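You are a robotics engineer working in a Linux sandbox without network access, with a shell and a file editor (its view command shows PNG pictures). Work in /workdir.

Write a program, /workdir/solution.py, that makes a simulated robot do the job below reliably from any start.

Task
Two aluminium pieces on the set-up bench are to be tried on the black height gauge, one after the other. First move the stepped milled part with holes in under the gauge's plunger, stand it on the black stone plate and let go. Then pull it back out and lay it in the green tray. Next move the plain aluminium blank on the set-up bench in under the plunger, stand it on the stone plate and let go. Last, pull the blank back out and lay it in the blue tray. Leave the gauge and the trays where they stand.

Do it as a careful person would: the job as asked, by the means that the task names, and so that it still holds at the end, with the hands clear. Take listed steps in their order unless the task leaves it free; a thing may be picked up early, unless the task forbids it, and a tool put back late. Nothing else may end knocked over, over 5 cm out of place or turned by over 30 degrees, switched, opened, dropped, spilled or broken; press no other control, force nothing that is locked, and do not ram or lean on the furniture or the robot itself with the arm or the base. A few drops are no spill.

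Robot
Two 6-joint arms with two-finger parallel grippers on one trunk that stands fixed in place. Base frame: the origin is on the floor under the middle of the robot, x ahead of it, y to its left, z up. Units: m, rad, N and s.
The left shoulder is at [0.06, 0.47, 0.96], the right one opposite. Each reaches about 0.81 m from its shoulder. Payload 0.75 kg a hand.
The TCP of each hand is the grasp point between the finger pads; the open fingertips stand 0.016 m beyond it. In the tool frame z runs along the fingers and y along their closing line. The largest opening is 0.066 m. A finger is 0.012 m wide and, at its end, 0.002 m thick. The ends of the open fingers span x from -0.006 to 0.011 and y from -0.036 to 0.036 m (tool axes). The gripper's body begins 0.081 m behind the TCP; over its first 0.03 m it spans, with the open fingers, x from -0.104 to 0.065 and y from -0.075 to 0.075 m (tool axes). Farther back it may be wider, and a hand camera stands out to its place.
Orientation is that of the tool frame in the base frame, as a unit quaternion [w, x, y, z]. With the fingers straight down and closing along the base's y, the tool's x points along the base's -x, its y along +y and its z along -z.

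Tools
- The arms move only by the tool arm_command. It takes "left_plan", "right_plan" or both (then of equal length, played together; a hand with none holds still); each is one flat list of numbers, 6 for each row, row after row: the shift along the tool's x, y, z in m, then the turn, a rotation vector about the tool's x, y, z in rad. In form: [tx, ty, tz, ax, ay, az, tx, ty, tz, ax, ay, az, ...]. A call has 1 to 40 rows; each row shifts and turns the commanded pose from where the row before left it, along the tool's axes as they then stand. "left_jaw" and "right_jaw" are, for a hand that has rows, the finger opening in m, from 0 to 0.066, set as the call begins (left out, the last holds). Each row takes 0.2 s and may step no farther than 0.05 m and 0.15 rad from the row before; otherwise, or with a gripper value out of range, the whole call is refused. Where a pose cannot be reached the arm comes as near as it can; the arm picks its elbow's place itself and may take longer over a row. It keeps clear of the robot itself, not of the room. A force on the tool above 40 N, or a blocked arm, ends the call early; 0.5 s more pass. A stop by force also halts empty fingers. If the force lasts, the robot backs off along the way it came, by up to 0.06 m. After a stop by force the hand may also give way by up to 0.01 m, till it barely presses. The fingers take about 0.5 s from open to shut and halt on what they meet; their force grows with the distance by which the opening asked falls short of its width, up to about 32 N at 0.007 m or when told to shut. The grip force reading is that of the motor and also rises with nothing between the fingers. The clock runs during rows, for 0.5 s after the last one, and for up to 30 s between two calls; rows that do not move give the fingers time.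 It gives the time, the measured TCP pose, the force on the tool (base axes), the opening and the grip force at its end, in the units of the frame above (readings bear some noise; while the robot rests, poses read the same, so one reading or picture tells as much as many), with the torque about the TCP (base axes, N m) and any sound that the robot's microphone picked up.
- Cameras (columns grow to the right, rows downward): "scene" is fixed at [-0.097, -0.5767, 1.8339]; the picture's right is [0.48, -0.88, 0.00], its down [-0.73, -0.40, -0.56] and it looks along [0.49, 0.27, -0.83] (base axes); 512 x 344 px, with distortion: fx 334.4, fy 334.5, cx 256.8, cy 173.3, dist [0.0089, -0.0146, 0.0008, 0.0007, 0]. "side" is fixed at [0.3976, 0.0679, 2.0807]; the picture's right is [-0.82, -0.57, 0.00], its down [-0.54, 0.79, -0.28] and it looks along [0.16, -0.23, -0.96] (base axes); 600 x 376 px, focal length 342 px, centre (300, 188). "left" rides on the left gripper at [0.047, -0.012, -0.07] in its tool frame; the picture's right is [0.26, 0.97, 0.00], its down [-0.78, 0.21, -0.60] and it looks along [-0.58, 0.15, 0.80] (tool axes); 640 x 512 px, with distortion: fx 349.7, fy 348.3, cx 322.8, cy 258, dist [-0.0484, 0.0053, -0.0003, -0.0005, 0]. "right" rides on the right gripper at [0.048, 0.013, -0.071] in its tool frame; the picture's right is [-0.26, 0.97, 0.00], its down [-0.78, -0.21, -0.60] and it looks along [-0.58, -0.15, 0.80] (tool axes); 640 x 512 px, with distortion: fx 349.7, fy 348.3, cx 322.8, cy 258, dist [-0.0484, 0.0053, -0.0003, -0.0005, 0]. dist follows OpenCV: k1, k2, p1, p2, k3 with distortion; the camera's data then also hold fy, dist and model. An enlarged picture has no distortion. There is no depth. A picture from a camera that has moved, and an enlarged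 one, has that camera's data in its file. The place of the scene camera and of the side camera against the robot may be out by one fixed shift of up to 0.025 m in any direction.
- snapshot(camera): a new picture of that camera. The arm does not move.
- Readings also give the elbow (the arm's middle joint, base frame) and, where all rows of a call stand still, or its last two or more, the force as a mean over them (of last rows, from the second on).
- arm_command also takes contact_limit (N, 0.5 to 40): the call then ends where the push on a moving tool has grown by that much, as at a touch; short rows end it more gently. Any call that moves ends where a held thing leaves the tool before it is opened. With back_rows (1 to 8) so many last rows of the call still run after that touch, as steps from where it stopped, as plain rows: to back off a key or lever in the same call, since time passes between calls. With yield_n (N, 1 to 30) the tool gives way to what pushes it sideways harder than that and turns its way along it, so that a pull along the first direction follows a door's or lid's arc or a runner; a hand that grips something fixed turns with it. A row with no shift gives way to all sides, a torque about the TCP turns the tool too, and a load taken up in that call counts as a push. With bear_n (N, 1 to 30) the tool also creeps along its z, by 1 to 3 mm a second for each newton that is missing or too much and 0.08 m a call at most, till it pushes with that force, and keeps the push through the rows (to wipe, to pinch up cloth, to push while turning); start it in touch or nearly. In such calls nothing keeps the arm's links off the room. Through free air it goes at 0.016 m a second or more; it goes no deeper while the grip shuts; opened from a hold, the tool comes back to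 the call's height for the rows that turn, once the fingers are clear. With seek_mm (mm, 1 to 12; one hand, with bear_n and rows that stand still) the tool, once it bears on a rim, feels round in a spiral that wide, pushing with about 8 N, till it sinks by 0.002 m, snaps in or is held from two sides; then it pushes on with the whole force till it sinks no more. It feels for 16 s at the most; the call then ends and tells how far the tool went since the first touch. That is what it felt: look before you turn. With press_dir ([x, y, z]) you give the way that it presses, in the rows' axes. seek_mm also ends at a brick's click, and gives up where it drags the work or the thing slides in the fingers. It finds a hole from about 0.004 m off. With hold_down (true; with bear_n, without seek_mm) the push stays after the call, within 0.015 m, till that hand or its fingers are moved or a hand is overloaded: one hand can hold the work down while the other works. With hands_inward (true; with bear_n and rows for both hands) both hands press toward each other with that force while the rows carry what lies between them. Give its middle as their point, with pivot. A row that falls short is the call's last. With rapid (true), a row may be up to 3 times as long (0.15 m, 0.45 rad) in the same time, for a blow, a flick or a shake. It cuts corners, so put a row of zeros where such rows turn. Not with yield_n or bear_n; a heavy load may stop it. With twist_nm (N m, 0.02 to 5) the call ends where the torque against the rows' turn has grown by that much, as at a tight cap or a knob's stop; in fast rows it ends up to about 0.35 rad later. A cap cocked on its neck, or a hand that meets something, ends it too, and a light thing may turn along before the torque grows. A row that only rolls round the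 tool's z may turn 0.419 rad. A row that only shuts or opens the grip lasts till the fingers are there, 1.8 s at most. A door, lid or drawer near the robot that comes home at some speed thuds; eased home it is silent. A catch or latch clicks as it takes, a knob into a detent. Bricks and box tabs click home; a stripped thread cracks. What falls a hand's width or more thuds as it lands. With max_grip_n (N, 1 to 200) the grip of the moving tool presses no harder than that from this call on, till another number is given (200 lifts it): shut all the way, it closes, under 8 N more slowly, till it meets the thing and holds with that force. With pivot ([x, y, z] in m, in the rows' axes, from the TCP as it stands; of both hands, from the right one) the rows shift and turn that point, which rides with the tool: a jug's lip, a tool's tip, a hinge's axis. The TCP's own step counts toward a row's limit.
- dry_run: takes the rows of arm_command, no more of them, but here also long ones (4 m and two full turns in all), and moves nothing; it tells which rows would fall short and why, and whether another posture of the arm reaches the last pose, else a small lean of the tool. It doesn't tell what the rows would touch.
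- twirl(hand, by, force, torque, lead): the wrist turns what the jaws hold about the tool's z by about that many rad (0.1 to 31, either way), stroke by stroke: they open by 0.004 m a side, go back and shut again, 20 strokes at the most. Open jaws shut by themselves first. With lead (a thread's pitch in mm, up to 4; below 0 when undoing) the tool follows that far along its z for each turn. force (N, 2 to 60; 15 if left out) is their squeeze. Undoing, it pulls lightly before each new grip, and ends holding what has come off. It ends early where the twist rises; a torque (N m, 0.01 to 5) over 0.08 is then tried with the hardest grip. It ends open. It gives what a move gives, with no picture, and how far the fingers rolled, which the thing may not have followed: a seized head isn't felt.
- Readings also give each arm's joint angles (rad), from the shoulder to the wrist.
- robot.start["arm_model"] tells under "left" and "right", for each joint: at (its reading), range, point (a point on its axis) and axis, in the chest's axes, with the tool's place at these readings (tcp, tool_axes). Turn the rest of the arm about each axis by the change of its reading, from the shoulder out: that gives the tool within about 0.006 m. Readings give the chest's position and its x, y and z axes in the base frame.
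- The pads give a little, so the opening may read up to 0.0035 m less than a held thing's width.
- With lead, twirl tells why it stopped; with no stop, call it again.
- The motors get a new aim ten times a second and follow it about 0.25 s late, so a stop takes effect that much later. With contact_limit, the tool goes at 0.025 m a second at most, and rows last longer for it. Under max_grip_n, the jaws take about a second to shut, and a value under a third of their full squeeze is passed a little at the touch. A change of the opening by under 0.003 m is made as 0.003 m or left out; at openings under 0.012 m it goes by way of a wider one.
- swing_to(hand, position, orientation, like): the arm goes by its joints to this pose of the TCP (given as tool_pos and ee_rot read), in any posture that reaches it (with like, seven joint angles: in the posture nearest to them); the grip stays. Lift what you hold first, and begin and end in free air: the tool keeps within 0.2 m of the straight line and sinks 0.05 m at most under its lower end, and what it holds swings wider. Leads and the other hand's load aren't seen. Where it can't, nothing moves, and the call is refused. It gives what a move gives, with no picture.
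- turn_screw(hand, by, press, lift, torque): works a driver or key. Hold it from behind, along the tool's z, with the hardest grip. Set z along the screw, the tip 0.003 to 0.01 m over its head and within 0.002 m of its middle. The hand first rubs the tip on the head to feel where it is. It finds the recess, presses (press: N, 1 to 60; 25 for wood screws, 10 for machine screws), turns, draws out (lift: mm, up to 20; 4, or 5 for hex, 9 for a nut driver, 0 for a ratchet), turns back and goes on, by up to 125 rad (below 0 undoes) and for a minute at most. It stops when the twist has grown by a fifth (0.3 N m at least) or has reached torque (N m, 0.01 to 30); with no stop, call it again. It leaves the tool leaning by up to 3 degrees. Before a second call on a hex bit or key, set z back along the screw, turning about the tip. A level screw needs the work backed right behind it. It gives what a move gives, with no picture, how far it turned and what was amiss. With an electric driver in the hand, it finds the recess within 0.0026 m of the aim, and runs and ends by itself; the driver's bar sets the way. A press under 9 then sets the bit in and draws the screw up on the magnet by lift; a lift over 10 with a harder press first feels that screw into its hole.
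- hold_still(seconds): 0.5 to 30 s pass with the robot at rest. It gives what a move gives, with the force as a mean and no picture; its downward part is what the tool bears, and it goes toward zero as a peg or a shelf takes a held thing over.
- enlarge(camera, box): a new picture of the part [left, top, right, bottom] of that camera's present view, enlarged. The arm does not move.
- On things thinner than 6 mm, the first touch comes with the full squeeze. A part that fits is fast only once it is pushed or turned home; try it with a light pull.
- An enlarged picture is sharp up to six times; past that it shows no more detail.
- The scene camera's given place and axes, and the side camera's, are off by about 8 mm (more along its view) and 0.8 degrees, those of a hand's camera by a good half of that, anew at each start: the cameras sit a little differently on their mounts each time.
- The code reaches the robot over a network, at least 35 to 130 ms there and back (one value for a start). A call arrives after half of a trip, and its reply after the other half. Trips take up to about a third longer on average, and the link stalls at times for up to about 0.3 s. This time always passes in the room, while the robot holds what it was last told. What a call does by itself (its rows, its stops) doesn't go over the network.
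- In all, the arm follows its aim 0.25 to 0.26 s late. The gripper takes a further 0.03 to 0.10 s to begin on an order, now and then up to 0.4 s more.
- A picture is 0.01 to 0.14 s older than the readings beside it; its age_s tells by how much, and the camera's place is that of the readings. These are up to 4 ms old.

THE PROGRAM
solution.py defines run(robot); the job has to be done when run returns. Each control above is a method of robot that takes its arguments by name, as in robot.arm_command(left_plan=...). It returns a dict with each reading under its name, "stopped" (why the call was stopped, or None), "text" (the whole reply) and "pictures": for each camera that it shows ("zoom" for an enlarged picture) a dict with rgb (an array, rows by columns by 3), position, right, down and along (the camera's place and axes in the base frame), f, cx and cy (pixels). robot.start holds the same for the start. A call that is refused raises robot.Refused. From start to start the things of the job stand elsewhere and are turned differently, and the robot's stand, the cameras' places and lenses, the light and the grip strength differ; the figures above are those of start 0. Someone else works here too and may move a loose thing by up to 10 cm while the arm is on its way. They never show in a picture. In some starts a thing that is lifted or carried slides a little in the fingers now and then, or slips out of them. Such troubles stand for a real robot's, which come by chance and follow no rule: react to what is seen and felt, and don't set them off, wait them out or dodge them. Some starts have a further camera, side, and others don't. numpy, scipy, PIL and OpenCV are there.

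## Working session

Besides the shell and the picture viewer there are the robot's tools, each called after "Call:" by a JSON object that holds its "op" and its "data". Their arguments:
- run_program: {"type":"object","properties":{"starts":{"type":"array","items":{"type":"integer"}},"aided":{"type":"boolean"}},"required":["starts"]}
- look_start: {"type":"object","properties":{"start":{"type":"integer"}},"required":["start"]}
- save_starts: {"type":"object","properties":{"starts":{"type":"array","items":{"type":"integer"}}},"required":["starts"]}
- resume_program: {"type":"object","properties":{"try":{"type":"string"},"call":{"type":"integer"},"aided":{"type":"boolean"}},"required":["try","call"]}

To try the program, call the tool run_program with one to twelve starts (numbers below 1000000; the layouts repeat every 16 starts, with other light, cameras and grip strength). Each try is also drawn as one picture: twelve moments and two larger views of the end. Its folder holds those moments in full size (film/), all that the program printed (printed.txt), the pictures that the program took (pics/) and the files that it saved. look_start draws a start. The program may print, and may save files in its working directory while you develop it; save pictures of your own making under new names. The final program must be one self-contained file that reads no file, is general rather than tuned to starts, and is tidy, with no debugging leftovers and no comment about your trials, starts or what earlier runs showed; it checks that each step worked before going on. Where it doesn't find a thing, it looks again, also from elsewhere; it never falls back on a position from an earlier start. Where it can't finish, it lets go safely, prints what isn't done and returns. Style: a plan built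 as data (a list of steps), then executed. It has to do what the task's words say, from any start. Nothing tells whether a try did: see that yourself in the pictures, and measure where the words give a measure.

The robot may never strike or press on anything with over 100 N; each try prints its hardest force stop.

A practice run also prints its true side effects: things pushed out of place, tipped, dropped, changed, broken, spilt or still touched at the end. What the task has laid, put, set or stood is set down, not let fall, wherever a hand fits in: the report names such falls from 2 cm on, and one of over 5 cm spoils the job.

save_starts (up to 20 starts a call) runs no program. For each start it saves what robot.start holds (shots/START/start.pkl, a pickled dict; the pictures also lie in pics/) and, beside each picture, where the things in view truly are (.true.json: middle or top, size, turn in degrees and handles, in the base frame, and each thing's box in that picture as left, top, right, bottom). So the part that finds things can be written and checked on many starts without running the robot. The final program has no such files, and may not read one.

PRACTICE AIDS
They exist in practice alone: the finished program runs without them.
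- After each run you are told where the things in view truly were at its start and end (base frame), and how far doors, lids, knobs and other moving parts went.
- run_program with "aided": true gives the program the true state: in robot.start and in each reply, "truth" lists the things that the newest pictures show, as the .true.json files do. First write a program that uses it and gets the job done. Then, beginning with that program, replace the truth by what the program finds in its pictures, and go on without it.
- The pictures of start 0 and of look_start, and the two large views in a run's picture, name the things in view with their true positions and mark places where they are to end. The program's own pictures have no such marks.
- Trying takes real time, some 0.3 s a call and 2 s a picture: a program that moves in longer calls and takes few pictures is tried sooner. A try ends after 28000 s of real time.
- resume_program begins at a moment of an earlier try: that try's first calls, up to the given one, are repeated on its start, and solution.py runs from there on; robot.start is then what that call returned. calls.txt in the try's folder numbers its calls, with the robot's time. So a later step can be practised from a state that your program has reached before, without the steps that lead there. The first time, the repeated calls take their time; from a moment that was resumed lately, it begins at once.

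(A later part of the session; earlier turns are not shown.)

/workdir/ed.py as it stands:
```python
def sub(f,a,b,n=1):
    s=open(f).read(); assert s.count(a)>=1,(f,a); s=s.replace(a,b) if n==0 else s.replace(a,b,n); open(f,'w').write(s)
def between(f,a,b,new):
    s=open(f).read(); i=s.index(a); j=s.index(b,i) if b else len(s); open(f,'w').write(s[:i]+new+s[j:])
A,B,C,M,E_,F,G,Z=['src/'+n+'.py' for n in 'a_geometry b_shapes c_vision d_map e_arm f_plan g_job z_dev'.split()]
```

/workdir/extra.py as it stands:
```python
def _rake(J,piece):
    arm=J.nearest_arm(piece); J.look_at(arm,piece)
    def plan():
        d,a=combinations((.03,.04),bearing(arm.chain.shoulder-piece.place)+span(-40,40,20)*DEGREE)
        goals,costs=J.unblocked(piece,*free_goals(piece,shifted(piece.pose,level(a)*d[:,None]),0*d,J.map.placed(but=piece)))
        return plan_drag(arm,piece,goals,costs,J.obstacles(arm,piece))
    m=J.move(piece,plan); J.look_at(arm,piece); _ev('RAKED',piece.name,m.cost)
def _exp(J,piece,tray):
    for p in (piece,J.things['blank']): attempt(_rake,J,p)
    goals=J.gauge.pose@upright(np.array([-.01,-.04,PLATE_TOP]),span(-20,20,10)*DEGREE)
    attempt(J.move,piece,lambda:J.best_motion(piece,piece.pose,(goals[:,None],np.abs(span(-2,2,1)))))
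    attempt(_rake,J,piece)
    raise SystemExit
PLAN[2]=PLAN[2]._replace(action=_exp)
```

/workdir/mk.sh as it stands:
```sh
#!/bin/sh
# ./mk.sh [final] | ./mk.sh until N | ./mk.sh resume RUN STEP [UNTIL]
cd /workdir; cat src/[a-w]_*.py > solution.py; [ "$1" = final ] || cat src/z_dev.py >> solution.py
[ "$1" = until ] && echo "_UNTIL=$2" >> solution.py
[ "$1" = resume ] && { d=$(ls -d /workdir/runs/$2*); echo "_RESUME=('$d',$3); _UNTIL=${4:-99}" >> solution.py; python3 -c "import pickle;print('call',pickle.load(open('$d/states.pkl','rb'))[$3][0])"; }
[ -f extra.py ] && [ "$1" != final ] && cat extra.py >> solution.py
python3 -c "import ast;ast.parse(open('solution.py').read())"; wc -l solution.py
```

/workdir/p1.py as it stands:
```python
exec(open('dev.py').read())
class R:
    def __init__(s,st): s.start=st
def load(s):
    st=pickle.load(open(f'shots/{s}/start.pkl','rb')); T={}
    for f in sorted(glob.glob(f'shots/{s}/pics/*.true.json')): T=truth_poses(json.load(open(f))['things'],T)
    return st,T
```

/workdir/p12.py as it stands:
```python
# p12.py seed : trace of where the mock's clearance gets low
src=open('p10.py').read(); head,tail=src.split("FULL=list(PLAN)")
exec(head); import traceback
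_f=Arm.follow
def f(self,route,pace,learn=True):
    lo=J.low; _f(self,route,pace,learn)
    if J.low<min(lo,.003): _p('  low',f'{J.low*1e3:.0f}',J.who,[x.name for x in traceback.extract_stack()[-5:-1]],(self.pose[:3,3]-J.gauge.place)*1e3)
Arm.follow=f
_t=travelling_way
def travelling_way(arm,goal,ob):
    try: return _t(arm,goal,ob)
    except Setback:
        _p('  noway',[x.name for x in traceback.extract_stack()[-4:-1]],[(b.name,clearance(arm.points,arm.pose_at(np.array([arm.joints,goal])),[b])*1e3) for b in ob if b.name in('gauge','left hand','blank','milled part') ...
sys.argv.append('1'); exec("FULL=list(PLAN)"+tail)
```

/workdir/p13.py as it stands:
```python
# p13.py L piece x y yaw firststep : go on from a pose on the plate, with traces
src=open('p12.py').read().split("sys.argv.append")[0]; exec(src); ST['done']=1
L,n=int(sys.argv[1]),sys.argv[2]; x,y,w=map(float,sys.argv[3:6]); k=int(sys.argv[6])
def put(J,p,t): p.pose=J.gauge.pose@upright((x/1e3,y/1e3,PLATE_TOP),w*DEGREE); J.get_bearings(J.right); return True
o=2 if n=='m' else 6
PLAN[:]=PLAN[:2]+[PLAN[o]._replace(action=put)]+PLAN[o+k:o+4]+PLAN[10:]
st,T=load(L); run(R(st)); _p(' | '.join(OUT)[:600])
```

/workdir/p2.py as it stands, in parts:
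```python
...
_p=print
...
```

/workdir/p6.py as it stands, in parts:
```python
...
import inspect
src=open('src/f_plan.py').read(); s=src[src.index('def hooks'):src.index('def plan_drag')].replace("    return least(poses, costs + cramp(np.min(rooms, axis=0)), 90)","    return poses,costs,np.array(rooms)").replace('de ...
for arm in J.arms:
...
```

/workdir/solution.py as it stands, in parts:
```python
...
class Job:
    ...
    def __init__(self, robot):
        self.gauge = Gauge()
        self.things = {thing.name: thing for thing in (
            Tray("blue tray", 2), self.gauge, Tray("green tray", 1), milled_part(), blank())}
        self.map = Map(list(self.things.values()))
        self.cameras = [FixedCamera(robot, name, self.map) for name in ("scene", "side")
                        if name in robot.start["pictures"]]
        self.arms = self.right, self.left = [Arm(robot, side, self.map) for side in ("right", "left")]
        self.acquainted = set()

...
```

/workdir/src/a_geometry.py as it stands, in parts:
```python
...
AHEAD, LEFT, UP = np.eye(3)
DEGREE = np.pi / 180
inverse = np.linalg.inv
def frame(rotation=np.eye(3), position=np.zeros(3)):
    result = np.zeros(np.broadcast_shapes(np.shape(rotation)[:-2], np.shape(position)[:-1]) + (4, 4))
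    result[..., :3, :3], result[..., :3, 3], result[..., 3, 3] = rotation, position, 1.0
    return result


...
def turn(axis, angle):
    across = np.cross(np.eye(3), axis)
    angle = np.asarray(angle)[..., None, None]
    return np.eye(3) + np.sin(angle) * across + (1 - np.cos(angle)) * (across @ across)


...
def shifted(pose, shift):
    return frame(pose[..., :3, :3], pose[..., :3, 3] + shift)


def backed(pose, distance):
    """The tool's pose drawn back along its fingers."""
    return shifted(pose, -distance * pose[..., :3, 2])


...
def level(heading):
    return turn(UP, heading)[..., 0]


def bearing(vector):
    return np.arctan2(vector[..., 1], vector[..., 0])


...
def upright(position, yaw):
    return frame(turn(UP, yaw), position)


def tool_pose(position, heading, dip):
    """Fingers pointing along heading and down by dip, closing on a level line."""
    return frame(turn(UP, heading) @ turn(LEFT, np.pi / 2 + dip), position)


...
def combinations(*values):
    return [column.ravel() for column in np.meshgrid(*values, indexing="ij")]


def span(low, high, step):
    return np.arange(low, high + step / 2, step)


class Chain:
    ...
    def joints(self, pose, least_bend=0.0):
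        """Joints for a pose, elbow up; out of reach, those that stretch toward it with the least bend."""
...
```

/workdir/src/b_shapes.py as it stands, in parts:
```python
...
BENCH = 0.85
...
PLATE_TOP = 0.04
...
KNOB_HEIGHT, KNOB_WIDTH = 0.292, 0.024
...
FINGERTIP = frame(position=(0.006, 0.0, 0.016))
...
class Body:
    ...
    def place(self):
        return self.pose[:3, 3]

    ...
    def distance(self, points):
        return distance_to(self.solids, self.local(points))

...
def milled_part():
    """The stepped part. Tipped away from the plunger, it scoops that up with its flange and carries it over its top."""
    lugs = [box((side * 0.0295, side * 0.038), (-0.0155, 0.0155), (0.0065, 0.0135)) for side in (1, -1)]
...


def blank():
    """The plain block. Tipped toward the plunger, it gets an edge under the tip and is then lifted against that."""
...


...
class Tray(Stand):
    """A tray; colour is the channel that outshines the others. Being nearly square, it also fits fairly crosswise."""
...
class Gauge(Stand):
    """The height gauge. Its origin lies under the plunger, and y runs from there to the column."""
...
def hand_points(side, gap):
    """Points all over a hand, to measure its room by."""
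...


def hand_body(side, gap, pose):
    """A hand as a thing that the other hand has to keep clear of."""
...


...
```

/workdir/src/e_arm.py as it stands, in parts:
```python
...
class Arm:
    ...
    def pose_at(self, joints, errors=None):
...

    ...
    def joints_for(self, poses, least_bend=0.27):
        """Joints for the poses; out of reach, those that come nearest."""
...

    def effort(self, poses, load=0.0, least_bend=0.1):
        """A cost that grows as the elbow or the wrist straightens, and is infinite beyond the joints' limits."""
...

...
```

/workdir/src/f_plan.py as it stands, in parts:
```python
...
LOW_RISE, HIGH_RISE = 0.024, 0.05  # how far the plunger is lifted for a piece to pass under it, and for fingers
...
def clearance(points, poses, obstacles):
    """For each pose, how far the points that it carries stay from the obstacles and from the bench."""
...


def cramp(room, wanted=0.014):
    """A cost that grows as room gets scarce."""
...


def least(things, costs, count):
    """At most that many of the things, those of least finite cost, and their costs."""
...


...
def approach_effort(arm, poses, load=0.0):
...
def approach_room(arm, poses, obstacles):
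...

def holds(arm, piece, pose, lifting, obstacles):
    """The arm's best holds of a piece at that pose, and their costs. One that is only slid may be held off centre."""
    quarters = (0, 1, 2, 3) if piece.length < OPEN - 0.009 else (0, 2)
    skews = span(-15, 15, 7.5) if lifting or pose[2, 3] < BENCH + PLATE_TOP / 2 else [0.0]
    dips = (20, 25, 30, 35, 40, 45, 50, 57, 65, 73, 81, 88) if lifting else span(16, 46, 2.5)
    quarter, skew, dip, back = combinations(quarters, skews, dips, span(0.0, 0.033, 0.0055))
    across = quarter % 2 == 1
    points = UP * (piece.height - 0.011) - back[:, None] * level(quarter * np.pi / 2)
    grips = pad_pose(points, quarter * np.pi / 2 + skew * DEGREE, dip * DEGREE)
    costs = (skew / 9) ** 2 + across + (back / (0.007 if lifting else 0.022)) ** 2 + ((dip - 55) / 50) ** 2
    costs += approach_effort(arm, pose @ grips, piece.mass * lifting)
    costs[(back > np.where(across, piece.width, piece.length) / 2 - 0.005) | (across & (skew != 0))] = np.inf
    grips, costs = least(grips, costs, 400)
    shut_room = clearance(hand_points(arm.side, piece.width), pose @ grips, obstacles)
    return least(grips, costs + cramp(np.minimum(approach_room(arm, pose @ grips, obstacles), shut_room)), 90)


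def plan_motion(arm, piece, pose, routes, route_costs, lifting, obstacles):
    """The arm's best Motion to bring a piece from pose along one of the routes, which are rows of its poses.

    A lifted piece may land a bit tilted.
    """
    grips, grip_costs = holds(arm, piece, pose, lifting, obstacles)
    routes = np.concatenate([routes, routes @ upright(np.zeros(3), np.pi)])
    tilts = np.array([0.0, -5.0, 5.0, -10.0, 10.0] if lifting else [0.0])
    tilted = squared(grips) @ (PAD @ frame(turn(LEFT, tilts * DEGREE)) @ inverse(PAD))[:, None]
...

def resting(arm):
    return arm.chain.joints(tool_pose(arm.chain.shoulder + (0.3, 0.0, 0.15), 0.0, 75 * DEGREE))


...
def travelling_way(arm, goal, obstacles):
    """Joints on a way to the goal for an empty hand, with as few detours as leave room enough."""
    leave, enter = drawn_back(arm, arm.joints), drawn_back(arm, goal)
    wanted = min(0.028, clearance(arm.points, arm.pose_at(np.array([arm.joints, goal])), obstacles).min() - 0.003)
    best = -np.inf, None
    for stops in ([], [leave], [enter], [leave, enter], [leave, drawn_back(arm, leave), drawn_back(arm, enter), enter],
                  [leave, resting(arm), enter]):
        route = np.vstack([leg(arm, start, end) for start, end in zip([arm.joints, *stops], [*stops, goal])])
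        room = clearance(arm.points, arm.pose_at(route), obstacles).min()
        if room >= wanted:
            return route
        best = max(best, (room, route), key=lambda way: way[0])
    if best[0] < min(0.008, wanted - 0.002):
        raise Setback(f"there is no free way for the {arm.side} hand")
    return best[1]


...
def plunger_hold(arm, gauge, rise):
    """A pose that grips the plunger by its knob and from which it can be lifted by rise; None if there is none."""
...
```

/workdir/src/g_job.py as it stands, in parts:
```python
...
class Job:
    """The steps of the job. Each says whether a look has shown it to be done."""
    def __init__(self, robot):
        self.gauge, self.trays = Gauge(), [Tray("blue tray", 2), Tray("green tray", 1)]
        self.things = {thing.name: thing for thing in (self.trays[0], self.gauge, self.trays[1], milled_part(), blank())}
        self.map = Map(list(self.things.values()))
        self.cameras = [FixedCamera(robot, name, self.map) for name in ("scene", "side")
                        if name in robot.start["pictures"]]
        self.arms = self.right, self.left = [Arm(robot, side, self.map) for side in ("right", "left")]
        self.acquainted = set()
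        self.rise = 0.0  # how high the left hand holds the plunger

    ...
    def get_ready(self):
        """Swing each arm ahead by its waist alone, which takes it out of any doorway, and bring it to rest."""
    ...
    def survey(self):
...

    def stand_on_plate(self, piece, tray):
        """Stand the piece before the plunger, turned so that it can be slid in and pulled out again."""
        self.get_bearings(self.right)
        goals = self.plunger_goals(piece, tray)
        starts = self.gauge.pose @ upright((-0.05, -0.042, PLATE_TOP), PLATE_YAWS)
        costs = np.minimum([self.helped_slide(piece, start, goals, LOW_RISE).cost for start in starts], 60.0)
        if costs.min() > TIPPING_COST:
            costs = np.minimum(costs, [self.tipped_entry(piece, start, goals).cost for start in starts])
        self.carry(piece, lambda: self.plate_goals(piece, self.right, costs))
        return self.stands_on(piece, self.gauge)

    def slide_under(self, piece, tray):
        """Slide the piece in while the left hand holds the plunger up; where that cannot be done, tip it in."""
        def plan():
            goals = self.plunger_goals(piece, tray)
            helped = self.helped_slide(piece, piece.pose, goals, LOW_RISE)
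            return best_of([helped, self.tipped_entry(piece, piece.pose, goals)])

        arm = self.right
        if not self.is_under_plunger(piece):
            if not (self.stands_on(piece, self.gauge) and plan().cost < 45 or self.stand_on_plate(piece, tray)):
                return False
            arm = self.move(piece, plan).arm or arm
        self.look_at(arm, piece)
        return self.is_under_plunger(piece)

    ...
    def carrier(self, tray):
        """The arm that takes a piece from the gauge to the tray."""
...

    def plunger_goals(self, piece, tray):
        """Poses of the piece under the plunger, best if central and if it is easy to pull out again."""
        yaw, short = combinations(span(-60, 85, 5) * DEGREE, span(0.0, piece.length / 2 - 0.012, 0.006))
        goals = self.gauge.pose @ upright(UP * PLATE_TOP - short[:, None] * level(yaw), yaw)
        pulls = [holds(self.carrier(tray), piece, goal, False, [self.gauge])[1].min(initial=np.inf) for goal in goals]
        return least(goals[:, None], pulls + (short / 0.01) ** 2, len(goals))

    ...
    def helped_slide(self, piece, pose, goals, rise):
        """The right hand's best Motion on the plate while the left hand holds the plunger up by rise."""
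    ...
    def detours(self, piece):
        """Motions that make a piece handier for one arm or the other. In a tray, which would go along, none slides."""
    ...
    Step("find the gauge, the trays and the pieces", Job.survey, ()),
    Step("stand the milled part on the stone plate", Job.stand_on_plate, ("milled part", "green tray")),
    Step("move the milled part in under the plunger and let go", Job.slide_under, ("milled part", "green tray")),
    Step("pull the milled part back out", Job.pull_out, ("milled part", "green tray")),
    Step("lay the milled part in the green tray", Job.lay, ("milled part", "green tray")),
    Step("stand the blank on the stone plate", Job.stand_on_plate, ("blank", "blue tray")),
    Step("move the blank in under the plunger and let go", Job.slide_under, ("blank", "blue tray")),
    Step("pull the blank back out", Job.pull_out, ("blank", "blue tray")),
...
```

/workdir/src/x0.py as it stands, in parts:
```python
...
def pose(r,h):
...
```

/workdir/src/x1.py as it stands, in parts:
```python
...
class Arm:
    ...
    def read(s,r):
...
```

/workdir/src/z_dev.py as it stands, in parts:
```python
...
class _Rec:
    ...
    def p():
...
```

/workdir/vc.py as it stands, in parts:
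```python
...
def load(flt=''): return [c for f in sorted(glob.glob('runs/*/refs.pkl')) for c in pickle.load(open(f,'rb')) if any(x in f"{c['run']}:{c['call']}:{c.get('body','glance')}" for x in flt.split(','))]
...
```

```bash
cd /workdir && python3 - <<'E'
from ed import *
sub(F,'''def resting(arm):''','''def drawn_in(arm, joints):
    """Joints that have the hand nearer the shoulder, and no higher."""
    return arm.joints_for(shifted(arm.pose_at(joints), -0.08 * level(joints[0])))


def resting(arm):''')
sub(F,'''                  [leave, resting(arm), enter]):''','''                  [drawn_in(arm, arm.joints), drawn_in(arm, goal)], [leave, resting(arm), enter]):''')
E
python3 p13.py 5 b -24 34 -3 1 | uniq | cut -c1-400 | head -5
(timeout 520 python3 p10.py 64 32 > o1.txt 2>&1 & timeout 520 python3 p10.py 96 32 > o2.txt 2>&1; wait); cat o1.txt o2.txt | wc -l;  cat o1.txt o2.txt | grep -E "FAIL|Setback|m-|m[0-2][a-z]|LIMIT|Error" | sed 's/ *| *$//' | cut -c1-150 | head -40
```

```text
P24 | Sr c1 d26/26 h0 b0 (0,0;0) m17gaH e.64/.64/.85 p.87 | Sr c1 d28/28 h0 b5 (-44,-34;-15) m13gaH e.87/.87/.92 p.86 | Cr c1 d35/35 h0 b0 (22,25;-30) m14gaH e.83/.80/1.06 p1.03
64
64 L0 b1 (39,29;0) FAIL - | - | - | - | - | Not done: pull the blank back out; lay the blank in the blue tray
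72 L8 m2 (33,3;78) FAIL - | Setback: the milled part lies where no hand can carry it from | - | Setback: the milled part lies where no hand can carry 
76 L12 b1 (30,57;67) FAIL - | - | Setback: the blank lies where no hand can carry it from | - | Setback: the blank lies where no hand can carry it fro
80 L0 m2 (-37,26;53) ok Cr c15 m2beH
81 L1 m0 (33,28;76) FAIL - | - | Setback: the milled part lies where no hand can carry it from | - | Setback: the milled part lies where no hand can c
84 L4 b1 (20,54;63) FAIL - | - | Setback: the blank lies where no hand can carry it from | - | Setback: the blank lies where no hand can carry it from
85 L5 m2 (30,45;68) FAIL - | Setback: the milled part lies where no hand can carry it from | - | Setback: the milled part lies where no hand can carry
86 L6 m2 (37,-17;-17) FAIL - | Setback: the milled part lies where no hand can carry it from | - | Setback: the milled part lies where no hand can car
102 L6 b1 (39,-7;54) FAIL - | - | Setback: the blank lies where no hand can carry it from | - | Setback: the blank lies where no hand can carry it fro
109 L13 b1 (39,19;70) FAIL - | - | - | - | - | Not done: pull the blank back out; lay the blank in the blue tray
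111 L15 m1 (33,57;70) FAIL - | - | Setback: the milled part lies where no hand can carry it from | - | Setback: the milled part lies where no hand can
118 L6 b1 (14,58;52) ok Dl c54 m2ga roll0 | Dl c58 m6ga roll0 | P50 | Sr c19 m22gaH | Cr c7 m12beH
127 L15 m1 (37,47;71) FAIL - | - | Setback: the milled part lies where no hand can carry it from | - | Setback: the milled part lies where no hand can
```

```bash
cd /workdir && cat > p14.py <<'E'
exec(open('p2.py').read().split("if __name__")[0])
CASES=[(3,'m',24,25,70),(3,'m',24,40,68),(12,'b',32,52,66),(13,'b',40,60,73),(6,'m',39,30,49),(6,'m',35,-26,59),(8,'m',38,39,62),(0,'m',30,51,48),(9,'m',25,22,60),
(0,'b',39,29,0),(8,'m',33,3,78),(1,'m',33,28,76),(4,'b',20,54,63),(5,'m',30,45,68),(6,'m',37,-17,-17),(6,'b',39,-7,54),(13,'b',39,19,70),(15,'m',33,57,70),(15,'m',37,47,71),(9,'m',39,45,65)]
if len(sys.argv)>2: exec(open(sys.argv[2]).read())
for L,n,x,y,w in CASES[int(sys.argv[1])::2]:
    st,T=load(L); J=Job(R(st)); J.get_ready(); J.survey(); p=J.things[{'m':'milled part','b':'blank'}[n]]
    p.pose=J.gauge.pose@upright((x/1e3,y/1e3,PLATE_TOP),w*DEGREE); t=time.time()
    _p(f'L{L} {n} {x},{y};{w}',' '.join(f"{m.manner}{m.arm.side[0]}{m.cost:.0f}{'P'*bool(m.rise)}({(m.goal[0,3]-J.gauge.place[0])*1e3:.0f},{(m.goal[1,3]-J.gauge.place[1])*1e3:.0f})" for m in J.detours(p)),f'[{time.time()-t:.0f}s]',flush=True)
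E
python3 - <<'E'
from ed import *
sub(F,'''    skews = span(-15, 15, 7.5) if lifting or pose[2, 3] < BENCH + PLATE_TOP / 2 else [0.0]
''','''    skews, exact = span(-15, 15, 7.5), not lifting and pose[2, 3] > BENCH + PLATE_TOP / 2
''')
sub(F,"    costs += approach_effort(arm, pose @ grips, piece.mass * lifting)\n","    costs += approach_effort(arm, pose @ grips, piece.mass * lifting) + 10 * exact * (skew != 0)\n")
E
(timeout 570 python3 p14.py 0 > o1.txt 2>&1 & timeout 570 python3 p14.py 1 > o2.txt 2>&1; wait); cat o1.txt o2.txt | head -30
```

```text
L3 m 24,25;70 slider32P(-44,-34) [1s]
L12 b 32,52;66  [1s]
L6 m 39,30;49  [0s]
L8 m 38,39;62  [0s]
L9 m 25,22;60  [0s]
L8 m 33,3;78  [0s]
L4 b 20,54;63  [0s]
L6 m 37,-17;-17  [0s]
L13 b 39,19;70  [0s]
L15 m 37,47;71  [0s]
L3 m 24,40;68  [1s]
L13 b 40,60;73  [0s]
L6 m 35,-26;59  [0s]
L0 m 30,51;48  [1s]
L0 b 39,29;0  [1s]
L1 m 33,28;76  [0s]
L5 m 30,45;68 slider34P(-44,-34) [1s]
L6 b 39,-7;54  [0s]
L15 m 33,57;70  [0s]
L9 m 39,45;65  [0s]
```

```bash
cd /workdir && cat > p15.py <<'E'
src=open('p14.py').read().split("if len(sys.argv)>2")[0]; exec(src)
for L,n,x,y,w in CASES[int(sys.argv[1])::2]:
    st,T=load(L); J=Job(R(st)); J.get_ready(); J.survey(); p=J.things[{'m':'milled part','b':'blank'}[n]]
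    p.pose=J.gauge.pose@upright((x/1e3,y/1e3,PLATE_TOP),w*DEGREE); t=time.time(); s=f'L{L} {n} {x},{y};{w}'
    for arm in J.arms:
      shut=hand_points(arm.side,0.)
      for q in range(4):
        half,side=((p.length/2,p.width/2),(p.width/2,p.length/2))[q%2]; nrm=level(p.yaw+q*np.pi/2); tan=level(p.yaw+(q+1)*np.pi/2)
        a,sw,dip,roll=combinations(np.array([-.6,0,.6])*side,span(-70,70,10),span(15,65,7),span(-180,165,15))
        tips=p.place+nrm*(half+.008)+a[:,None]*tan+UP*(p.height-.012)
        att=tool_pose(tips,bearing(p.place-arm.chain.shoulder)+sw*DEGREE,dip*DEGREE)@frame(turn(UP,roll*DEGREE))@inverse(FINGERTIP)
        P,c=least(att,arm.effort(att)+arm.effort(backed(att,.05),least_bend=.3),99999)
        if not len(P): continue
        P=P[clearance(shut,P,[J.gauge])>.003]
        if not len(P): continue
        P=P[clearance(shut,P,[p])>0]
        if not len(P): continue
        P=P[clearance(shut,backed(shifted(P,UP*.012),.05),[J.gauge,p])>.003]
        d=0; 
        while len(P) and d<.06:
            Q=shifted(P,-nrm*(d+.01)); ok=(clearance(shut,Q,[J.gauge])>.003)&np.isfinite(arm.effort(Q))
            if not ok.any() : break
            P=P[ok]; d+=.01
        if d>=.02: s+=f' | {arm.side[0]} to{np.degrees(bearing(-nrm)):.0f} {d*1e3-8:.0f}mm n{len(P)} r{np.degrees(np.arctan2(P[0,2,1],-P[0,2,0])):.0f}'
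    _p(s,flush=True)
E
(timeout 570 python3 p15.py 0 > o1.txt 2>&1 & timeout 570 python3 p15.py 1 > o2.txt 2>&1; wait); cat o1.txt o2.txt | cut -c1-220| head -30
```

```text
L3 m 24,25;70 | r to70 22mm n2 r-135 | r to160 12mm n3 r-120 | l to-110 42mm n17 r135 | l to-20 42mm n4 r165
L12 b 32,52;66 | r to-24 12mm n4 r135 | r to66 22mm n1 r165 | l to-114 42mm n1 r-90 | l to-24 52mm n9 r165 | l to66 52mm n121 r-150
L6 m 39,30;49 | l to-41 32mm n1 r165 | l to49 22mm n1 r-120
L8 m 38,39;62 | l to-28 42mm n1 r165 | l to62 42mm n1 r-150
L9 m 25,22;60 | l to-120 42mm n9 r-105 | l to-30 42mm n1 r165
L8 m 33,3;78 | l to-102 12mm n27 r165 | l to-12 32mm n1 r150 | l to78 12mm n2 r-120
L4 b 20,54;63 | r to-27 42mm n2 r135 | r to63 52mm n2 r-165 | l to-117 12mm n8 r135 | l to-27 52mm n30 r165 | l to63 52mm n213 r-135
L6 m 37,-17;-17 | l to-17 22mm n7 r-120 | l to73 12mm n3 r-120
L13 b 39,19;70 | r to-20 22mm n1 r165 | r to70 52mm n9 r-165 | r to160 42mm n11 r-15 | l to-20 22mm n7 r-165
L15 m 37,47;71 | r to-19 22mm n2 r150 | r to71 22mm n2 r135 | l to-19 22mm n13 r-165 | l to71 42mm n1 r-135
L3 m 24,40;68 | r to-22 12mm n3 r135 | l to-112 52mm n4 r-135 | l to-22 52mm n2 r165 | l to68 52mm n23 r150
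L13 b 40,60;73 | r to-17 32mm n4 r150 | r to73 42mm n2 r135 | l to-107 32mm n1 r-180 | l to-17 32mm n7 r-165 | l to73 42mm n12 r-120
L6 m 35,-26;59 | l to-31 22mm n5 r-180 | l to59 22mm n11 r-135
L0 m 30,51;48 | r to-42 52mm n4 r150 | r to48 52mm n19 r-165 | r to138 12mm n3 r-135
L0 b 39,29;0 | r to-90 42mm n27 r15 | r to-0 52mm n23 r-105 | r to90 42mm n9 r-180
L1 m 33,28;76 | r to-104 42mm n1 r135 | r to-14 32mm n3 r165 | r to76 42mm n2 r-165 | r to166 22mm n10 r-135 | l to-104 12mm n2 r-135 | l to-14 12mm n5 r-180
L5 m 30,45;68 | r to-22 32mm n11 r150 | r to68 52mm n3 r150 | r to158 12mm n20 r-135 | l to-112 22mm n1 r165 | l to-22 52mm n1 r150 | l to68 52mm n5 r-120
L6 b 39,-7;54 | l to-36 32mm n1 r-135 | l to54 22mm n2 r-135
L15 m 33,57;70 | r to-20 32mm n1 r165 | r to70 42mm n2 r-180 | l to-110 12mm n1 r135 | l to-20 32mm n5 r-165 | l to70 32mm n44 r-150
L9 m 39,45;65 | l to-25 42mm n1 r150 | l to65 42mm n8 r135
```

```bash
cd /workdir && rm -f extra.py && sed -i "s/f\"{'W' if len(m.way)>1 else dict(lift='C',slide='S',drag='D')\[m.manner\]}{m.arm.side\[0\]} c/f\"{'W' if len(m.way)>1 else dict(lift='C',slide='S',drag='D')[m.manner]}{m.arm.side[0]} P{m.rise*1e3:.0f} c/" src/z_dev.py && ./mk.sh && (python3 p2.py 0 1 2 3 4 5 6 7 > o1.txt 2>&1 & python3 p2.py 8 9 10 11 12 13 14 15 > o2.txt 2>&1; wait); cat o1.txt o2.txt | sed -E 's/ d-?[0-9]+\/-?[0-9]+ h/ h/g; s/ b[0-9]+//g; s/ h0//g; s/ e[0-9.\/]+ p[0-9.]+//g; s/ \([^)]*\)//g' | tr -d '\n' | sed -E 's/([0-9]+ \[)/\n\1/g; s/ +/ /g' | cut -c1-230 | head -20; awk 'length>120' src/[a-g]_*.py
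```

```text
2082 solution.py

0 [64s] Cr c19 h-7 m15gaH | Wr c18 m11gaH | Sr c1 m14gaH | Cr c15 h-90 m2beH | | Cr c18 m15gaH | Wr c18 m10gaH | Sr c1 m17gaH | Cr c0 m17gaH
1 [43s] Cr c22 m15gaH | Wr c22 m11gaH | Sr c2 m10gaH | Cl c2 h-90 m14gr | | Cr c19 m17gaH | Wr c19 m11gaH | Sr c1 m16ga | Cr c0 m16gaH
2 [33s] Cr c3 m15gaH | P24 | Sr c2 m16gaH | Sr c2 m11gaH | Cl c1 h-90 m15grH | | Cr c1 m17gaH | P24 | Sr c1 m15gaH | Sr c1 m18gaH | Cr c0 m17blH
3 [32s] Cr c3 m14be | P24 | Sr c3 m10blH | Sr c2 m11gaH | Cl c1 h-90 m15grH | | Cr c3 h-8 m12be | P24 | Sr c1 m13gaH | Sr c1 m16ga | Cr c0 m16blH
4 [31s] Cr c3 m15gaH | P24 | Sr c2 m16gaH | Sr c2 m9gaH | Cl c1 h-90 m15grH | | Cr c2 m17gaH | P24 | Sr c1 m14gaH | Sr c1 m14ga | Cr c0 m16blH
5 [39s] Cr c2 m15gaH | P24 | Sr c2 m15gaH | Sr c4 m5gaH | Cl c1 h-90 m15grH | | Cr c1 m15gaH | P24 | Sr c1 m17gaH | Sr c1 m15gaH | Cr c0 m15bl
6 [26s] Cr c30 h-90 m14bl | Wl c21 m15gaH | Sl c1 m15ga | Cl c0 m15ga | | Cr c16 h-8 m12be | P24 | Sr c8 m5bl | Sr c8 m12blH | Cr c4 h-8 m8blH
7 [44s] Cr c32 h-90 m14bl | Wl c20 m12gaH | Sl c1 m14gaH | Cl c0 m14gaH | | Sr c7 h15 m14bl | Cr c21 m12be | P24 | Sr c11 m18gaH | Sl c11 m18ga | Cr c7 h7 m4beH
8 [24s] Cr c14 h-7 m14be | P24 | Sr c9 m3blH | LIMIT[-0.7 0.7 1.5 2.5 0.4 -2.6] | Sl c6 h-90 m9ga | Cl c1 h-90 m15grH | | Cr c9 m12be | P24 | Sr c5 m18gaH | Sr c4 m18gaH | Cr c2 m8blH
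9 [22s] Cr c16 h-7 m12bl | P24 | Sr c10 m3bl | Sr c4 m14bl | Cl c1 h-90 m15grH | | Cr c10 m12be | P24 | Sr c6 m18gaH | Sr c6 m19gaH | Cr c4 h7 m8blH
10 [33s] Cr c2 m15gaH | P24 | Sr c2 m13gaH | Sr c2 m11gaH | Cl c1 h-90 m14gr | | Cr c1 m17gaH | P24 | Sr c1 m15gaH | Sr c1 m18gaH | Cr c0 m16bl
11 [38s] Cr c2 m15gaH | P24 | Sr c2 m14gaH | Sr c2 m10gaH | Cl c1 h-90 m15grH | | Cr c1 m17gaH | P24 | Sr c1 m17gaH | Sr c0 m13gaH | Cr c0 m12bl
12 [32s] Cr c3 m14be | P24 | Sr c3 m10bl | Sr c3 m9gaH | Cl c1 h-90 m15grH | | Cr c2 m17ga | P24 | Sr c2 m12bl | Sr c1 m14ga | Cr c1 h-8 m12bl
13 [36s] Cr c3 m15gaH | P24 | Sr c2 m15gaH | Sr c2 m8gaH | Cl c1 h-90 m14grH | | Cr c3 h-7 m17gaH | P24 | Sr c1 m16gaH | Sr c1 m14ga | Cr c1 h-7 m14bl
14 [31s] Cr c3 m15gaH | P24 | Sr c3 m14bl | Sr c2 m9gaH | Cl c1 h-90 m15grH | | Cr c3 h7 m12be | P24 | Sr c1 m11gaH | Sr c1 m15ga | Cr c0 m14bl
15 [36s] Cr c3 m15gaH | P24 | Sr c2 m16gaH | Sr c2 m9gaH | Cl c1 h-90 m14gr | | Cr c1 m11gaH | P24 | Sr c1 m17gaH | Sr c1 m13gaH | Cr c1 h7 m15gaH
        """How far the top is from a point, seen from above, at each of the poses; below zero if the point is over it."""
        self.things = {thing.name: thing for thing in (self.trays[0], self.gauge, self.trays[1], milled_part(), blank())}
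        """Poses close to the piece's, on its level, that point better at the arm or lie at an easier distance from it."""
```

```bash
cd /workdir && python3 - <<'E'
from ed import *
sub(F,'''    shut_room = clearance(hand_points(arm.side, piece.width), pose @ grips, obstacles)
    return least(grips, costs + cramp(np.minimum(approach_room(arm, pose @ grips, obstacles), shut_room)), 90)
''','''    costs += cramp(clearance(hand_points(arm.side, piece.width), pose @ grips, obstacles), 0.0)
    return least(grips, costs + cramp(approach_room(arm, pose @ grips, obstacles)), 90)
''')
sub(B,'"""How far the top is from a point, seen from above, at each of the poses; below zero if the point is over it."""','"""How far the top is from a point, seen from above, at each pose; below zero if the point is over it."""')
sub(G,'"""Poses close to the piece\'s, on its level, that point better at the arm or lie at an easier distance from it."""','"""Poses close to the piece\'s, on its level, that point better at the arm or are at an easier distance."""')
sub(G,'''        self.gauge, self.trays = Gauge(), [Tray("blue tray", 2), Tray("green tray", 1)]
        self.things = {thing.name: thing for thing in (self.trays[0], self.gauge, self.trays[1], milled_part(), blank())}
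''','''        self.gauge = Gauge()
        self.trays = blue, green = Tray("blue tray", 2), Tray("green tray", 1)
        self.things = {thing.name: thing for thing in (blue, self.gauge, green, milled_part(), blank())}
''')
E
(python3 p2.py 6 8 > o1.txt 2>&1 & python3 p2.py 9 7 > o2.txt 2>&1; wait); cat o1.txt o2.txt | cut -c1-330
```

```text
6 [27s] Cr c30 d35/30 h-90 b5 (-60,-50;-30) m14bl e1.16/.65/.68 p.42 | Wl c21 d36/36 h0 b22 (-5,3;-25) m15gaH e1.03/.69/.95 p.31 | Sl c2 d36/36 h0 b22 (-36,54;-8) m15gaH e.94/.94/1.17 p.35 | Cl c0 d45/45 h0 b0 (0,0;25) m15grH e.92/.89/1.38 p.52 | 
       | Cr c16 d30/25 h-8 b6 (-60,-50;60) m12be e.89/.74/.77 p.41 | P24 | Sr c8 d16/16 h0 b22 (-7,-10;55) m5bl e.96/.40/.40 p.33 | Sr c8 d18/18 h0 b22 (-60,-50;68) m12blH e.36/.36/.85 p.38 | Cr c5 d25/30 h-8 b6 (0,-0;60) m8blH e.72/.62/.77 p.49
8 [23s] Cr c11 d30/30 h-7 b5 (-52,-42;60) m14be e.77/.72/.75 p.44 | P24 | Sr c6 d16/16 h0 b22 (-3,-5;65) m3blH e.99/.35/.35 p.46 | Sr c4 d21/21 h0 b22 (-52,22;67) m14bl e.31/.31/.54 p.50 | Cl c1 d45/45 h-90 b0 (0,0;-61) m15grH e1.06/1.03/1.34 p.51 | 
       | Cr c9 d30/25 h0 b0 (-60,-50;22) m12be e1.60/.82/.84 p.46 | P24 | Sr c5 d16/16 h0 b22 (-5,-3;25) m18gaH e1.08/.48/.48 p.42 | Sr c5 d16/16 h0 b22 (-52,-42;15) m18gaH e.36/.36/.87 p.50 | Cr c3 d25/30 h7 b0 (22,0;0) m8blH e.79/.69/.84 p.39
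9 [22s] Cr c16 d30/30 h-7 b0 (-60,-50;60) m12bl e.70/.69/.76 p.44 | P24 | Sr c10 d16/16 h0 b22 (-3,-5;60) m3bl e1.07/.42/.42 p.41 | Sr c5 d18/18 h0 b22 (-52,22;67) m11bl e.31/.31/.52 p.46 | Cl c1 d50/50 h-90 b0 (0,0;-69) m14gaH e.95/.91/1.48 p.55 | 
       | Cr c10 d30/25 h0 b0 (-60,-50;22) m12be e1.33/.78/.81 p.45 | P24 | Sr c6 d16/16 h0 b22 (-5,-3;25) m18gaH e1.03/.42/.42 p.42 | Sr c5 d16/16 h0 b22 (-52,-42;22) m19gaH e.46/.46/.97 p.40 | Cr c3 d25/30 h0 b0 (22,0;0) m8blH e.76/.66/.80 p.40
7 [42s] Cr c32 d35/30 h-90 b5 (-60,-50;-30) m14bl e1.15/.59/.62 p.21 | Wl c19 d38/38 h0 b22 (-6,2;-15) m12gaH e1.31/.81/1.19 p.26 | Sl c1 d18/18 h0 b11 (-44,46;-15) m15gaH e1.38/1.38/1.64 p.45 | Cl c0 d45/45 h0 b0 (0,0;30) m15grH e1.29/1.22/1.24 p.44 | 
       | Sr c7 d41/41 h15 b0 (-2,-233;-9) m14bl e.43/.43/1.34 p.43 | Cr c21 d30/25 h0 b6 (-60,-50;30) m12be e1.49/.66/.68 p.40 | P24 | Sr c11 d16/16 h0 b33 (-10,-6;30) m18gaH e.93/.33/.33 p.40 | Sr c11 d16/16 h0 b27 (-60,-50;22) m21ga e.34/.34/.85 p.32 | Cr c6 d25/30 h7 b6 (-44,-0;-15) m12beH e.69/.60/.76 p.36
```

```bash
cd /workdir && cat > x.py <<'E'
exec(open('p2.py').read().split("if __name__")[0])
for L in (6,9):
    st,T=load(L); J=Job(R(st)); J.get_ready(); J.survey(); p=J.things['milled part']; p.pose=J.gauge.pose@upright((-.05,-.042,PLATE_TOP),60*DEGREE)
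    new=approach_room
    for name,f in (('new',new),('old',lambda arm,poses,ob:clearance(arm.points,np.array([poses,backed(poses,.035)]),ob).min(0))):
        approach_room=f; goals=J.plunger_goals(p,J.things['green tray']); m=J.helped_slide(p,p.pose,goals,LOW_RISE)
        hold=plunger_hold(J.left,J.gauge,LOW_RISE); ob=[J.gauge,hand_body('left',KNOB_WIDTH,hold)]
        _p(L,name,m.cost,goals[1].min(),(m.goal[:3,3]-J.gauge.place)*1e3,[[round(1e3*float(clearance(J.right.points,backed(P,d),[o]))) for d in (0,.035,.075)] for P in (p.pose@m.hold,m.way[-1]) for o in ob],(hold[:3,2]))
    approach_room=new
E
python3 x.py | head
```

```text
6 new 40.557627433355336 0.3364 [-16.3  -7.6  40. ] [[22, 40, 40], [35, 40, 40], [20, 33, 40], [35, 40, 40]] [ 1.  -0.2 -0. ]
6 old 40.557627433355336 0.3364 [-16.3  -7.6  40. ] [[22, 40, 40], [35, 40, 40], [20, 33, 40], [35, 40, 40]] [ 1.  -0.2 -0. ]
9 new 10.100550811520286 0.3364 [-3.  -5.2 40. ] [[22, 37, 40], [28, 37, 40], [20, 30, 40], [28, 37, 40]] [ 1.  -0.2 -0. ]
9 old 10.100550811520286 0.3364 [-3.  -5.2 40. ] [[22, 37, 40], [28, 37, 40], [20, 30, 40], [28, 37, 40]] [ 1.  -0.2 -0. ]
```

```bash
cd /workdir && cat > x.py <<'E'
exec(open('p2.py').read().split("if __name__")[0])
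import inspect
S=open('src/f_plan.py').read(); H=S[S.index('def holds'):S.index('def plan_motion')]
for L in (6,9):
    st,T=load(L); J=Job(R(st)); J.get_ready(); J.survey(); p=J.things['milled part']; p.pose=J.gauge.pose@upright((-.05,-.042,PLATE_TOP),60*DEGREE)
    for name,h in (('new',H),('noskew',H.replace('10 * exact','1e4 * exact')),('noshut',H.replace('    costs += cramp(clear','    #')),('more',H.replace(', 90)',', 200)'))):
        exec(h); goals=J.plunger_goals(p,J.things['green tray']); m=J.helped_slide(p,p.pose,goals,LOW_RISE)
        _p(L,name,m.cost,len(goals[1]),(m.goal[:3,3]-J.gauge.place)*1e3,np.degrees(bearing(m.goal[:,0])))
E
python3 x.py | head
```

```text
6 new 40.557627433355336 79 [-16.3  -7.6  40. ] 25.000000000000004
6 noskew 10030.557627433356 79 [-16.3  -7.6  40. ] 25.000000000000004
6 noshut 10.862698823474568 95 [-11.6 -13.8  40. ] 50.0
6 more 40.557627433355336 79 [-16.3  -7.6  40. ] 25.000000000000004
9 new 10.100550811520286 83 [-3.  -5.2 40. ] 59.99999999999999
9 noskew 10.100550811520286 83 [-3.  -5.2 40. ] 59.99999999999999
9 noshut 7.123645809808825 97 [ -5.1 -10.9  40. ] 65.0
9 more 10.100550811520286 83 [-3.  -5.2 40. ] 59.99999999999999
```

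```bash
cd /workdir && python3 - <<'E'
from ed import *
sub(G,'''    def plunger_goals(self, piece, tray):''','''    def plunger_goals(self, piece):''')
sub(G,'''        pulls = [holds(self.carrier(tray), piece, goal, False, [self.gauge])[1].min(initial=np.inf) for goal in goals]
        return least(goals[:, None], pulls + (short / 0.01) ** 2, len(goals))''','''        pulls = [[holds(arm, piece, goal, False, [self.gauge])[1].min(initial=np.inf) for goal in goals]
                 for arm in self.arms]
        return least(goals[:, None], np.min(pulls, axis=0) + (short / 0.01) ** 2, len(goals))''')
sub(G,"def stand_on_plate(self, piece, tray):","def stand_on_plate(self, piece):")
sub(G,"def slide_under(self, piece, tray):","def slide_under(self, piece):")
sub(G,"self.plunger_goals(piece, tray)","self.plunger_goals(piece)",0)
sub(G,"self.stand_on_plate(piece, tray)","self.stand_on_plate(piece)",0)
sub(G,'Job.stand_on_plate, ("milled part", "green tray")','Job.stand_on_plate, ("milled part",)')
sub(G,'Job.slide_under, ("milled part", "green tray")','Job.slide_under, ("milled part",)')
sub(G,'Job.stand_on_plate, ("blank", "blue tray")','Job.stand_on_plate, ("blank",)')
sub(G,'Job.slide_under, ("blank", "blue tray")','Job.slide_under, ("blank",)')
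E
sed -i 's/def put(J,p,t)/def put(J,p)/' p13.py
(python3 p2.py 0 1 2 3 4 5 6 7 > o1.txt 2>&1 & python3 p2.py 8 9 10 11 12 13 14 15 > o2.txt 2>&1; wait); cat o1.txt o2.txt | sed -E 's/ d-?[0-9]+\/-?[0-9]+ h/ h/g; s/ b[0-9]+//g; s/ h0//g; s/ e[0-9.\/]+ p[0-9.]+//g; s/(C[lr] c[0-9]+( h-?[0-9]+)?) \([^)]*\)/\1/g; s/ m1[0-9][a-zH]+//g' | tr -d '\n' | sed -E 's/([0-9]+ \[)/\n\1/g; s/ +/ /g' | cut -c1-230 | head -20
```

```text
0 [72s] Cr c19 h-7 | Wr c18 (-4,-5;50) | Sr c1 (-44,-34;52) | Cr c15 h-90 m2beH | | Cr c18 | Wr c18 (-6,0;0) | Sr c1 (-44,-34;-15) | Cr c
01 [59s] Cr c19 | Wr c18 (-3,-5;55) | Sr c1 (-52,38;60) | Cl c2 h-90 | | Cr c19 | Wr c19 (-6,-2;20) | Sr c1 (-52,-34;15) | Cr c
02 [52s] Cr c1 | P24 | Sr c1 (0,0;60) | Sr c2 (-52,22;67) | Cl c1 h-90 | | Cr c1 | P24 | Sr c1 (0,0;20) | Sr c1 (-52,-34;15) | Cr c
03 [52s] Cr c2 | P24 | Sr c1 (-3,-5;60) | Sr c1 (-52,22;60) | Cl c1 h-90 | | Cr c3 h-8 | P24 | Sr c1 (0,0;20) | Sr c1 (-52,-34;15) | Cr c
04 [52s] Cr c1 | P24 | Sr c1 (0,0;60) | Sr c2 (-52,22;67) | Cl c1 h-90 | | Cr c2 | P24 | Sr c1 (0,0;60) | Sr c1 (-44,-42;60) | Cr c
05 [70s] Cr c1 | P24 | Sr c0 (0,0;80) | Sr c3 (-52,22;67) m5gaH | Cl c1 h-90 | | Cr c1 | P24 | Sr c1 (0,0;0) | Sr c1 (-44,-34;-15) | Cr c
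06 [63s] Cr c18 h-15 | P24 | Sr c8 (-7,-10;55) m4bl | Sr c6 (-52,22;60) | Cl c1 h-90 | | Cr c16 h-8 | P24 | Sr c8 (-7,-10;55) m5bl | Sr c8 (-60,-50;68) | Cr c4 h-8 m8blH
7 [98s] Cr c22 h-7 | P24 | Sr c11 (-9,-16;60) m3blH | Sr c19 h-7 (-52,22;60) | Cl c2 h-90 | | Sr c7 h15 (-2,-233;-9) | Cr c20 | P24 | Sr c9 (-10,-6;30) | Sl c11 (-60,-50;22) | Cr c7 h7 m4beH
8 [41s] Cr c10 h-7 | P24 | Sr c5 (-3,-5;60) m5bl | Sr c4 (-52,22;67) | Cl c1 h-90 | | Cr c9 | P24 | Sr c5 (-5,-3;25) | Sr c4 (-52,-42;22) | Cr c2 m8blH
9 [39s] Cr c11 h-7 | P24 | Sr c6 (-3,-5;60) m3bl | Sr c4 (-52,22;67) | Cl c1 h-90 | | Cr c10 | P24 | Sr c6 (-5,-3;25) | Sr c6 (-52,-42;15) | Cr c4 h7 m8blH
10 [54s] Cr c1 | P24 | Sr c1 (0,0;65) | Sr c2 (-52,22;67) | Cl c1 h-90 | | Cr c1 | P24 | Sr c1 (0,0;15) | Sr c1 (-52,-34;15) | Cr c
011 [58s] Cr c1 | P24 | Sr c0 (0,0;80) | Sl c2 h-90 (-44,38;75) | Cl c1 h-90 | | Cr c1 | P24 | Sr c1 (0,0;80) | Sr c0 (-44,-34;-90) | Cr c
012 [56s] Cr c2 | P24 | Sr c2 (0,0;65) | Sr c2 (-52,22;67) | Cl c1 h-90 | | Cr c2 | P24 | Sr c2 (0,0;65) | Sr c1 (-52,-34;75) | Cr c1 h-
813 [55s] Cr c1 | P24 | Sr c1 (0,0;70) | Sr c2 (-52,22;60) m7gaH | Cl c1 h-90 | | Cr c3 h-7 | P24 | Sr c1 (0,0;70) | Sr c1 (-44,-34;90) | Cr c1 h-
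714 [64s] Cr c1 | P24 | Sr c1 (0,0;60) | Sr c2 (-52,22;67) | Cl c1 h-90 | | Cr c3 h7 | P24 | Sr c1 (0,0;60) | Sr c1 (-44,-42;60) | Cr c
015 [124s] Cr c1 | P24 | Sr c1 (0,0;70) | Sr c2 (-52,22;60) m9gaH | Cl c1 h-90 | | Cr c1 | P24 | Sr c1 (0,0;5) | Sr c1 (-44,-34;-15) | Cr c1 h7
```

```bash
cd /workdir && python3 - <<'E'
from ed import *
sub(F,'''    costs += cramp(clearance(hand_points(arm.side, piece.width), pose @ grips, obstacles), 0.0)
''','')
sub(G,'''    def plunger_goals(self, piece):''','''    def plunger_goals(self, piece, tray):''')
sub(G,'''        pulls = [[holds(arm, piece, goal, False, [self.gauge])[1].min(initial=np.inf) for goal in goals]
                 for arm in self.arms]
        return least(goals[:, None], np.min(pulls, axis=0) + (short / 0.01) ** 2, len(goals))''','''        pulls = [holds(self.carrier(tray), piece, goal, False, [self.gauge])[1].min(initial=np.inf) for goal in goals]
        return least(goals[:, None], pulls + (short / 0.01) ** 2, len(goals))''')
sub(G,"def stand_on_plate(self, piece):","def stand_on_plate(self, piece, tray):")
sub(G,"def slide_under(self, piece):","def slide_under(self, piece, tray):")
sub(G,"self.plunger_goals(piece)","self.plunger_goals(piece, tray)",0)
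sub(G,"self.stand_on_plate(piece)","self.stand_on_plate(piece, tray)",0)
sub(G,'Job.stand_on_plate, ("milled part",)','Job.stand_on_plate, ("milled part", "green tray")')
sub(G,'Job.slide_under, ("milled part",)','Job.slide_under, ("milled part", "green tray")')
sub(G,'Job.stand_on_plate, ("blank",)','Job.stand_on_plate, ("blank", "blue tray")')
sub(G,'Job.slide_under, ("blank",)','Job.slide_under, ("blank", "blue tray")')
E
sed -i 's/def put(J,p)/def put(J,p,t)/' p13.py
cat > all16.sh <<'E'
(python3 p2.py 0 1 2 3 4 5 6 7 > o1.txt 2>&1 & python3 p2.py 8 9 10 11 12 13 14 15 > o2.txt 2>&1; wait); cat o1.txt o2.txt | sed -E 's/ d-?[0-9]+\/-?[0-9]+ h/ h/g; s/ b[0-9]+//g; s/ h0//g; s/ e[0-9.\/]+ p[0-9.]+//g; s/(C[lr] c[0-9]+( h-?[0-9]+)?) \([^)]*\)/\1/g; s/ m1[0-9][a-zH]+//g' | paste - - | sed -E 's/\s+/ /g' | cut -c1-230 | head -20
E
sh all16.sh
```

```text
0 [48s] Cr c19 h-7 | Wr c18 (-4,-5;50) | Sr c1 (-44,-34;52) | Cr c15 h-90 m2beH | | Cr c18 | Wr c18 (-6,0;0) | Sr c1 (-44,-34;-15) | Cr c0
1 [30s] Cr c21 | Wr c21 (-3,-5;60) | Sr c1 (-52,30;60) | Cl c2 h-90 | | Cr c19 | Wr c19 (-6,-2;20) | Sr c1 (-52,-34;15) | Cr c0
2 [26s] Cr c2 | P24 | Sr c2 (0,0;70) | Sr c2 (-52,22;67) | Cl c1 h-90 | | Cr c1 | P24 | Sr c1 (0,0;20) | Sr c1 (-52,-34;15) | Cr c0
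3 [23s] Cr c3 | P24 | Sr c3 (0,0;70) | Sr c2 (-52,22;67) | Cl c1 h-90 | | Cr c3 h-8 | P24 | Sr c1 (0,0;20) | Sr c1 (-52,-34;15) | Cr c0
4 [20s] Cr c2 | P24 | Sr c2 (0,0;70) | Sl c2 h-90 (-44,30;75) | Cl c1 h-90 | | Cr c2 | P24 | Sr c1 (0,0;60) | Sr c1 (-44,-42;60) | Cr c0
5 [28s] Cr c2 | P24 | Sr c2 (0,0;80) | Sr c3 (-52,22;67) m5gaH | Cl c1 h-90 | | Cr c1 | P24 | Sr c1 (0,0;0) | Sr c1 (-44,-34;-15) | Cr c0
6 [12s] Cr c21 h-15 | P24 | Sr c11 (-12,-14;50) | Sr c5 (-52,22;60) | Cl c1 h-90 | | Cr c16 h-8 | P24 | Sr c8 (-7,-10;55) m5bl | Sr c8 (-60,-50;68) | Cr c4 h-8 m8blH
7 [34s] Cr c32 h-90 | Wl c20 (-6,2;-15) | Sl c1 (-44,46;-15) | Cl c0 | | Sr c7 h15 (-2,-233;-9) | Cr c21 | P24 | Sr c11 (-10,-6;30) | Sl c11 (-60,-50;22) | Cr c7 h7 m4beH
8 [17s] Cr c11 h-7 | P24 | Sr c6 (-3,-5;65) m3blH | Sl c5 h-90 (-44,38;82) | Cl c1 h-90 | | Cr c9 | P24 | Sr c5 (-5,-3;25) | Sr c4 (-52,-42;22) | Cr c2 m8blH
9 [16s] Cr c13 h-7 | P24 | Sr c7 (-5,-11;65) m3blH | Sr c4 (-52,22;67) | Cl c1 h-90 | | Cr c10 | P24 | Sr c6 (-5,-3;25) | Sr c6 (-52,-42;15) | Cr c4 h7 m8blH
10 [23s] Cr c2 | P24 | Sr c2 (0,0;70) | Sr c2 (-52,22;67) | Cl c1 h-90 | | Cr c1 | P24 | Sr c1 (0,0;15) | Sr c1 (-52,-34;15) | Cr c0
11 [25s] Cr c2 | P24 | Sr c2 (0,0;75) | Sr c2 (-52,22;67) | Cl c1 h-90 | | Cr c1 | P24 | Sr c1 (0,0;80) | Sr c0 (-44,-34;-90) | Cr c0
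12 [26s] Cr c3 | P24 | Sr c3 (0,0;70) | Sl c2 h-90 (-44,30;75) | Cl c1 h-90 | | Cr c2 | P24 | Sr c2 (0,0;65) | Sr c1 (-52,-34;75) | Cr c1 h-8
13 [24s] Cr c2 | P24 | Sr c2 (0,0;65) | Sr c2 (-52,22;60) m8gaH | Cl c1 h-90 | | Cr c3 h-7 | P24 | Sr c1 (0,0;70) | Sr c1 (-44,-34;90) | Cr c1 h-7
14 [21s] Cr c2 | P24 | Sr c2 (0,0;70) | Sl c2 h-90 (-44,38;75) | Cl c1 h-90 | | Cr c3 h7 | P24 | Sr c1 (0,0;60) | Sr c1 (-44,-42;60) | Cr c0
15 [27s] Cr c2 | P24 | Sr c2 (0,0;65) | Sr c2 (-52,22;60) | Cl c1 h-90 | | Cr c1 | P24 | Sr c1 (0,0;5) | Sr c1 (-44,-34;-15) | Cr c1 h7
```

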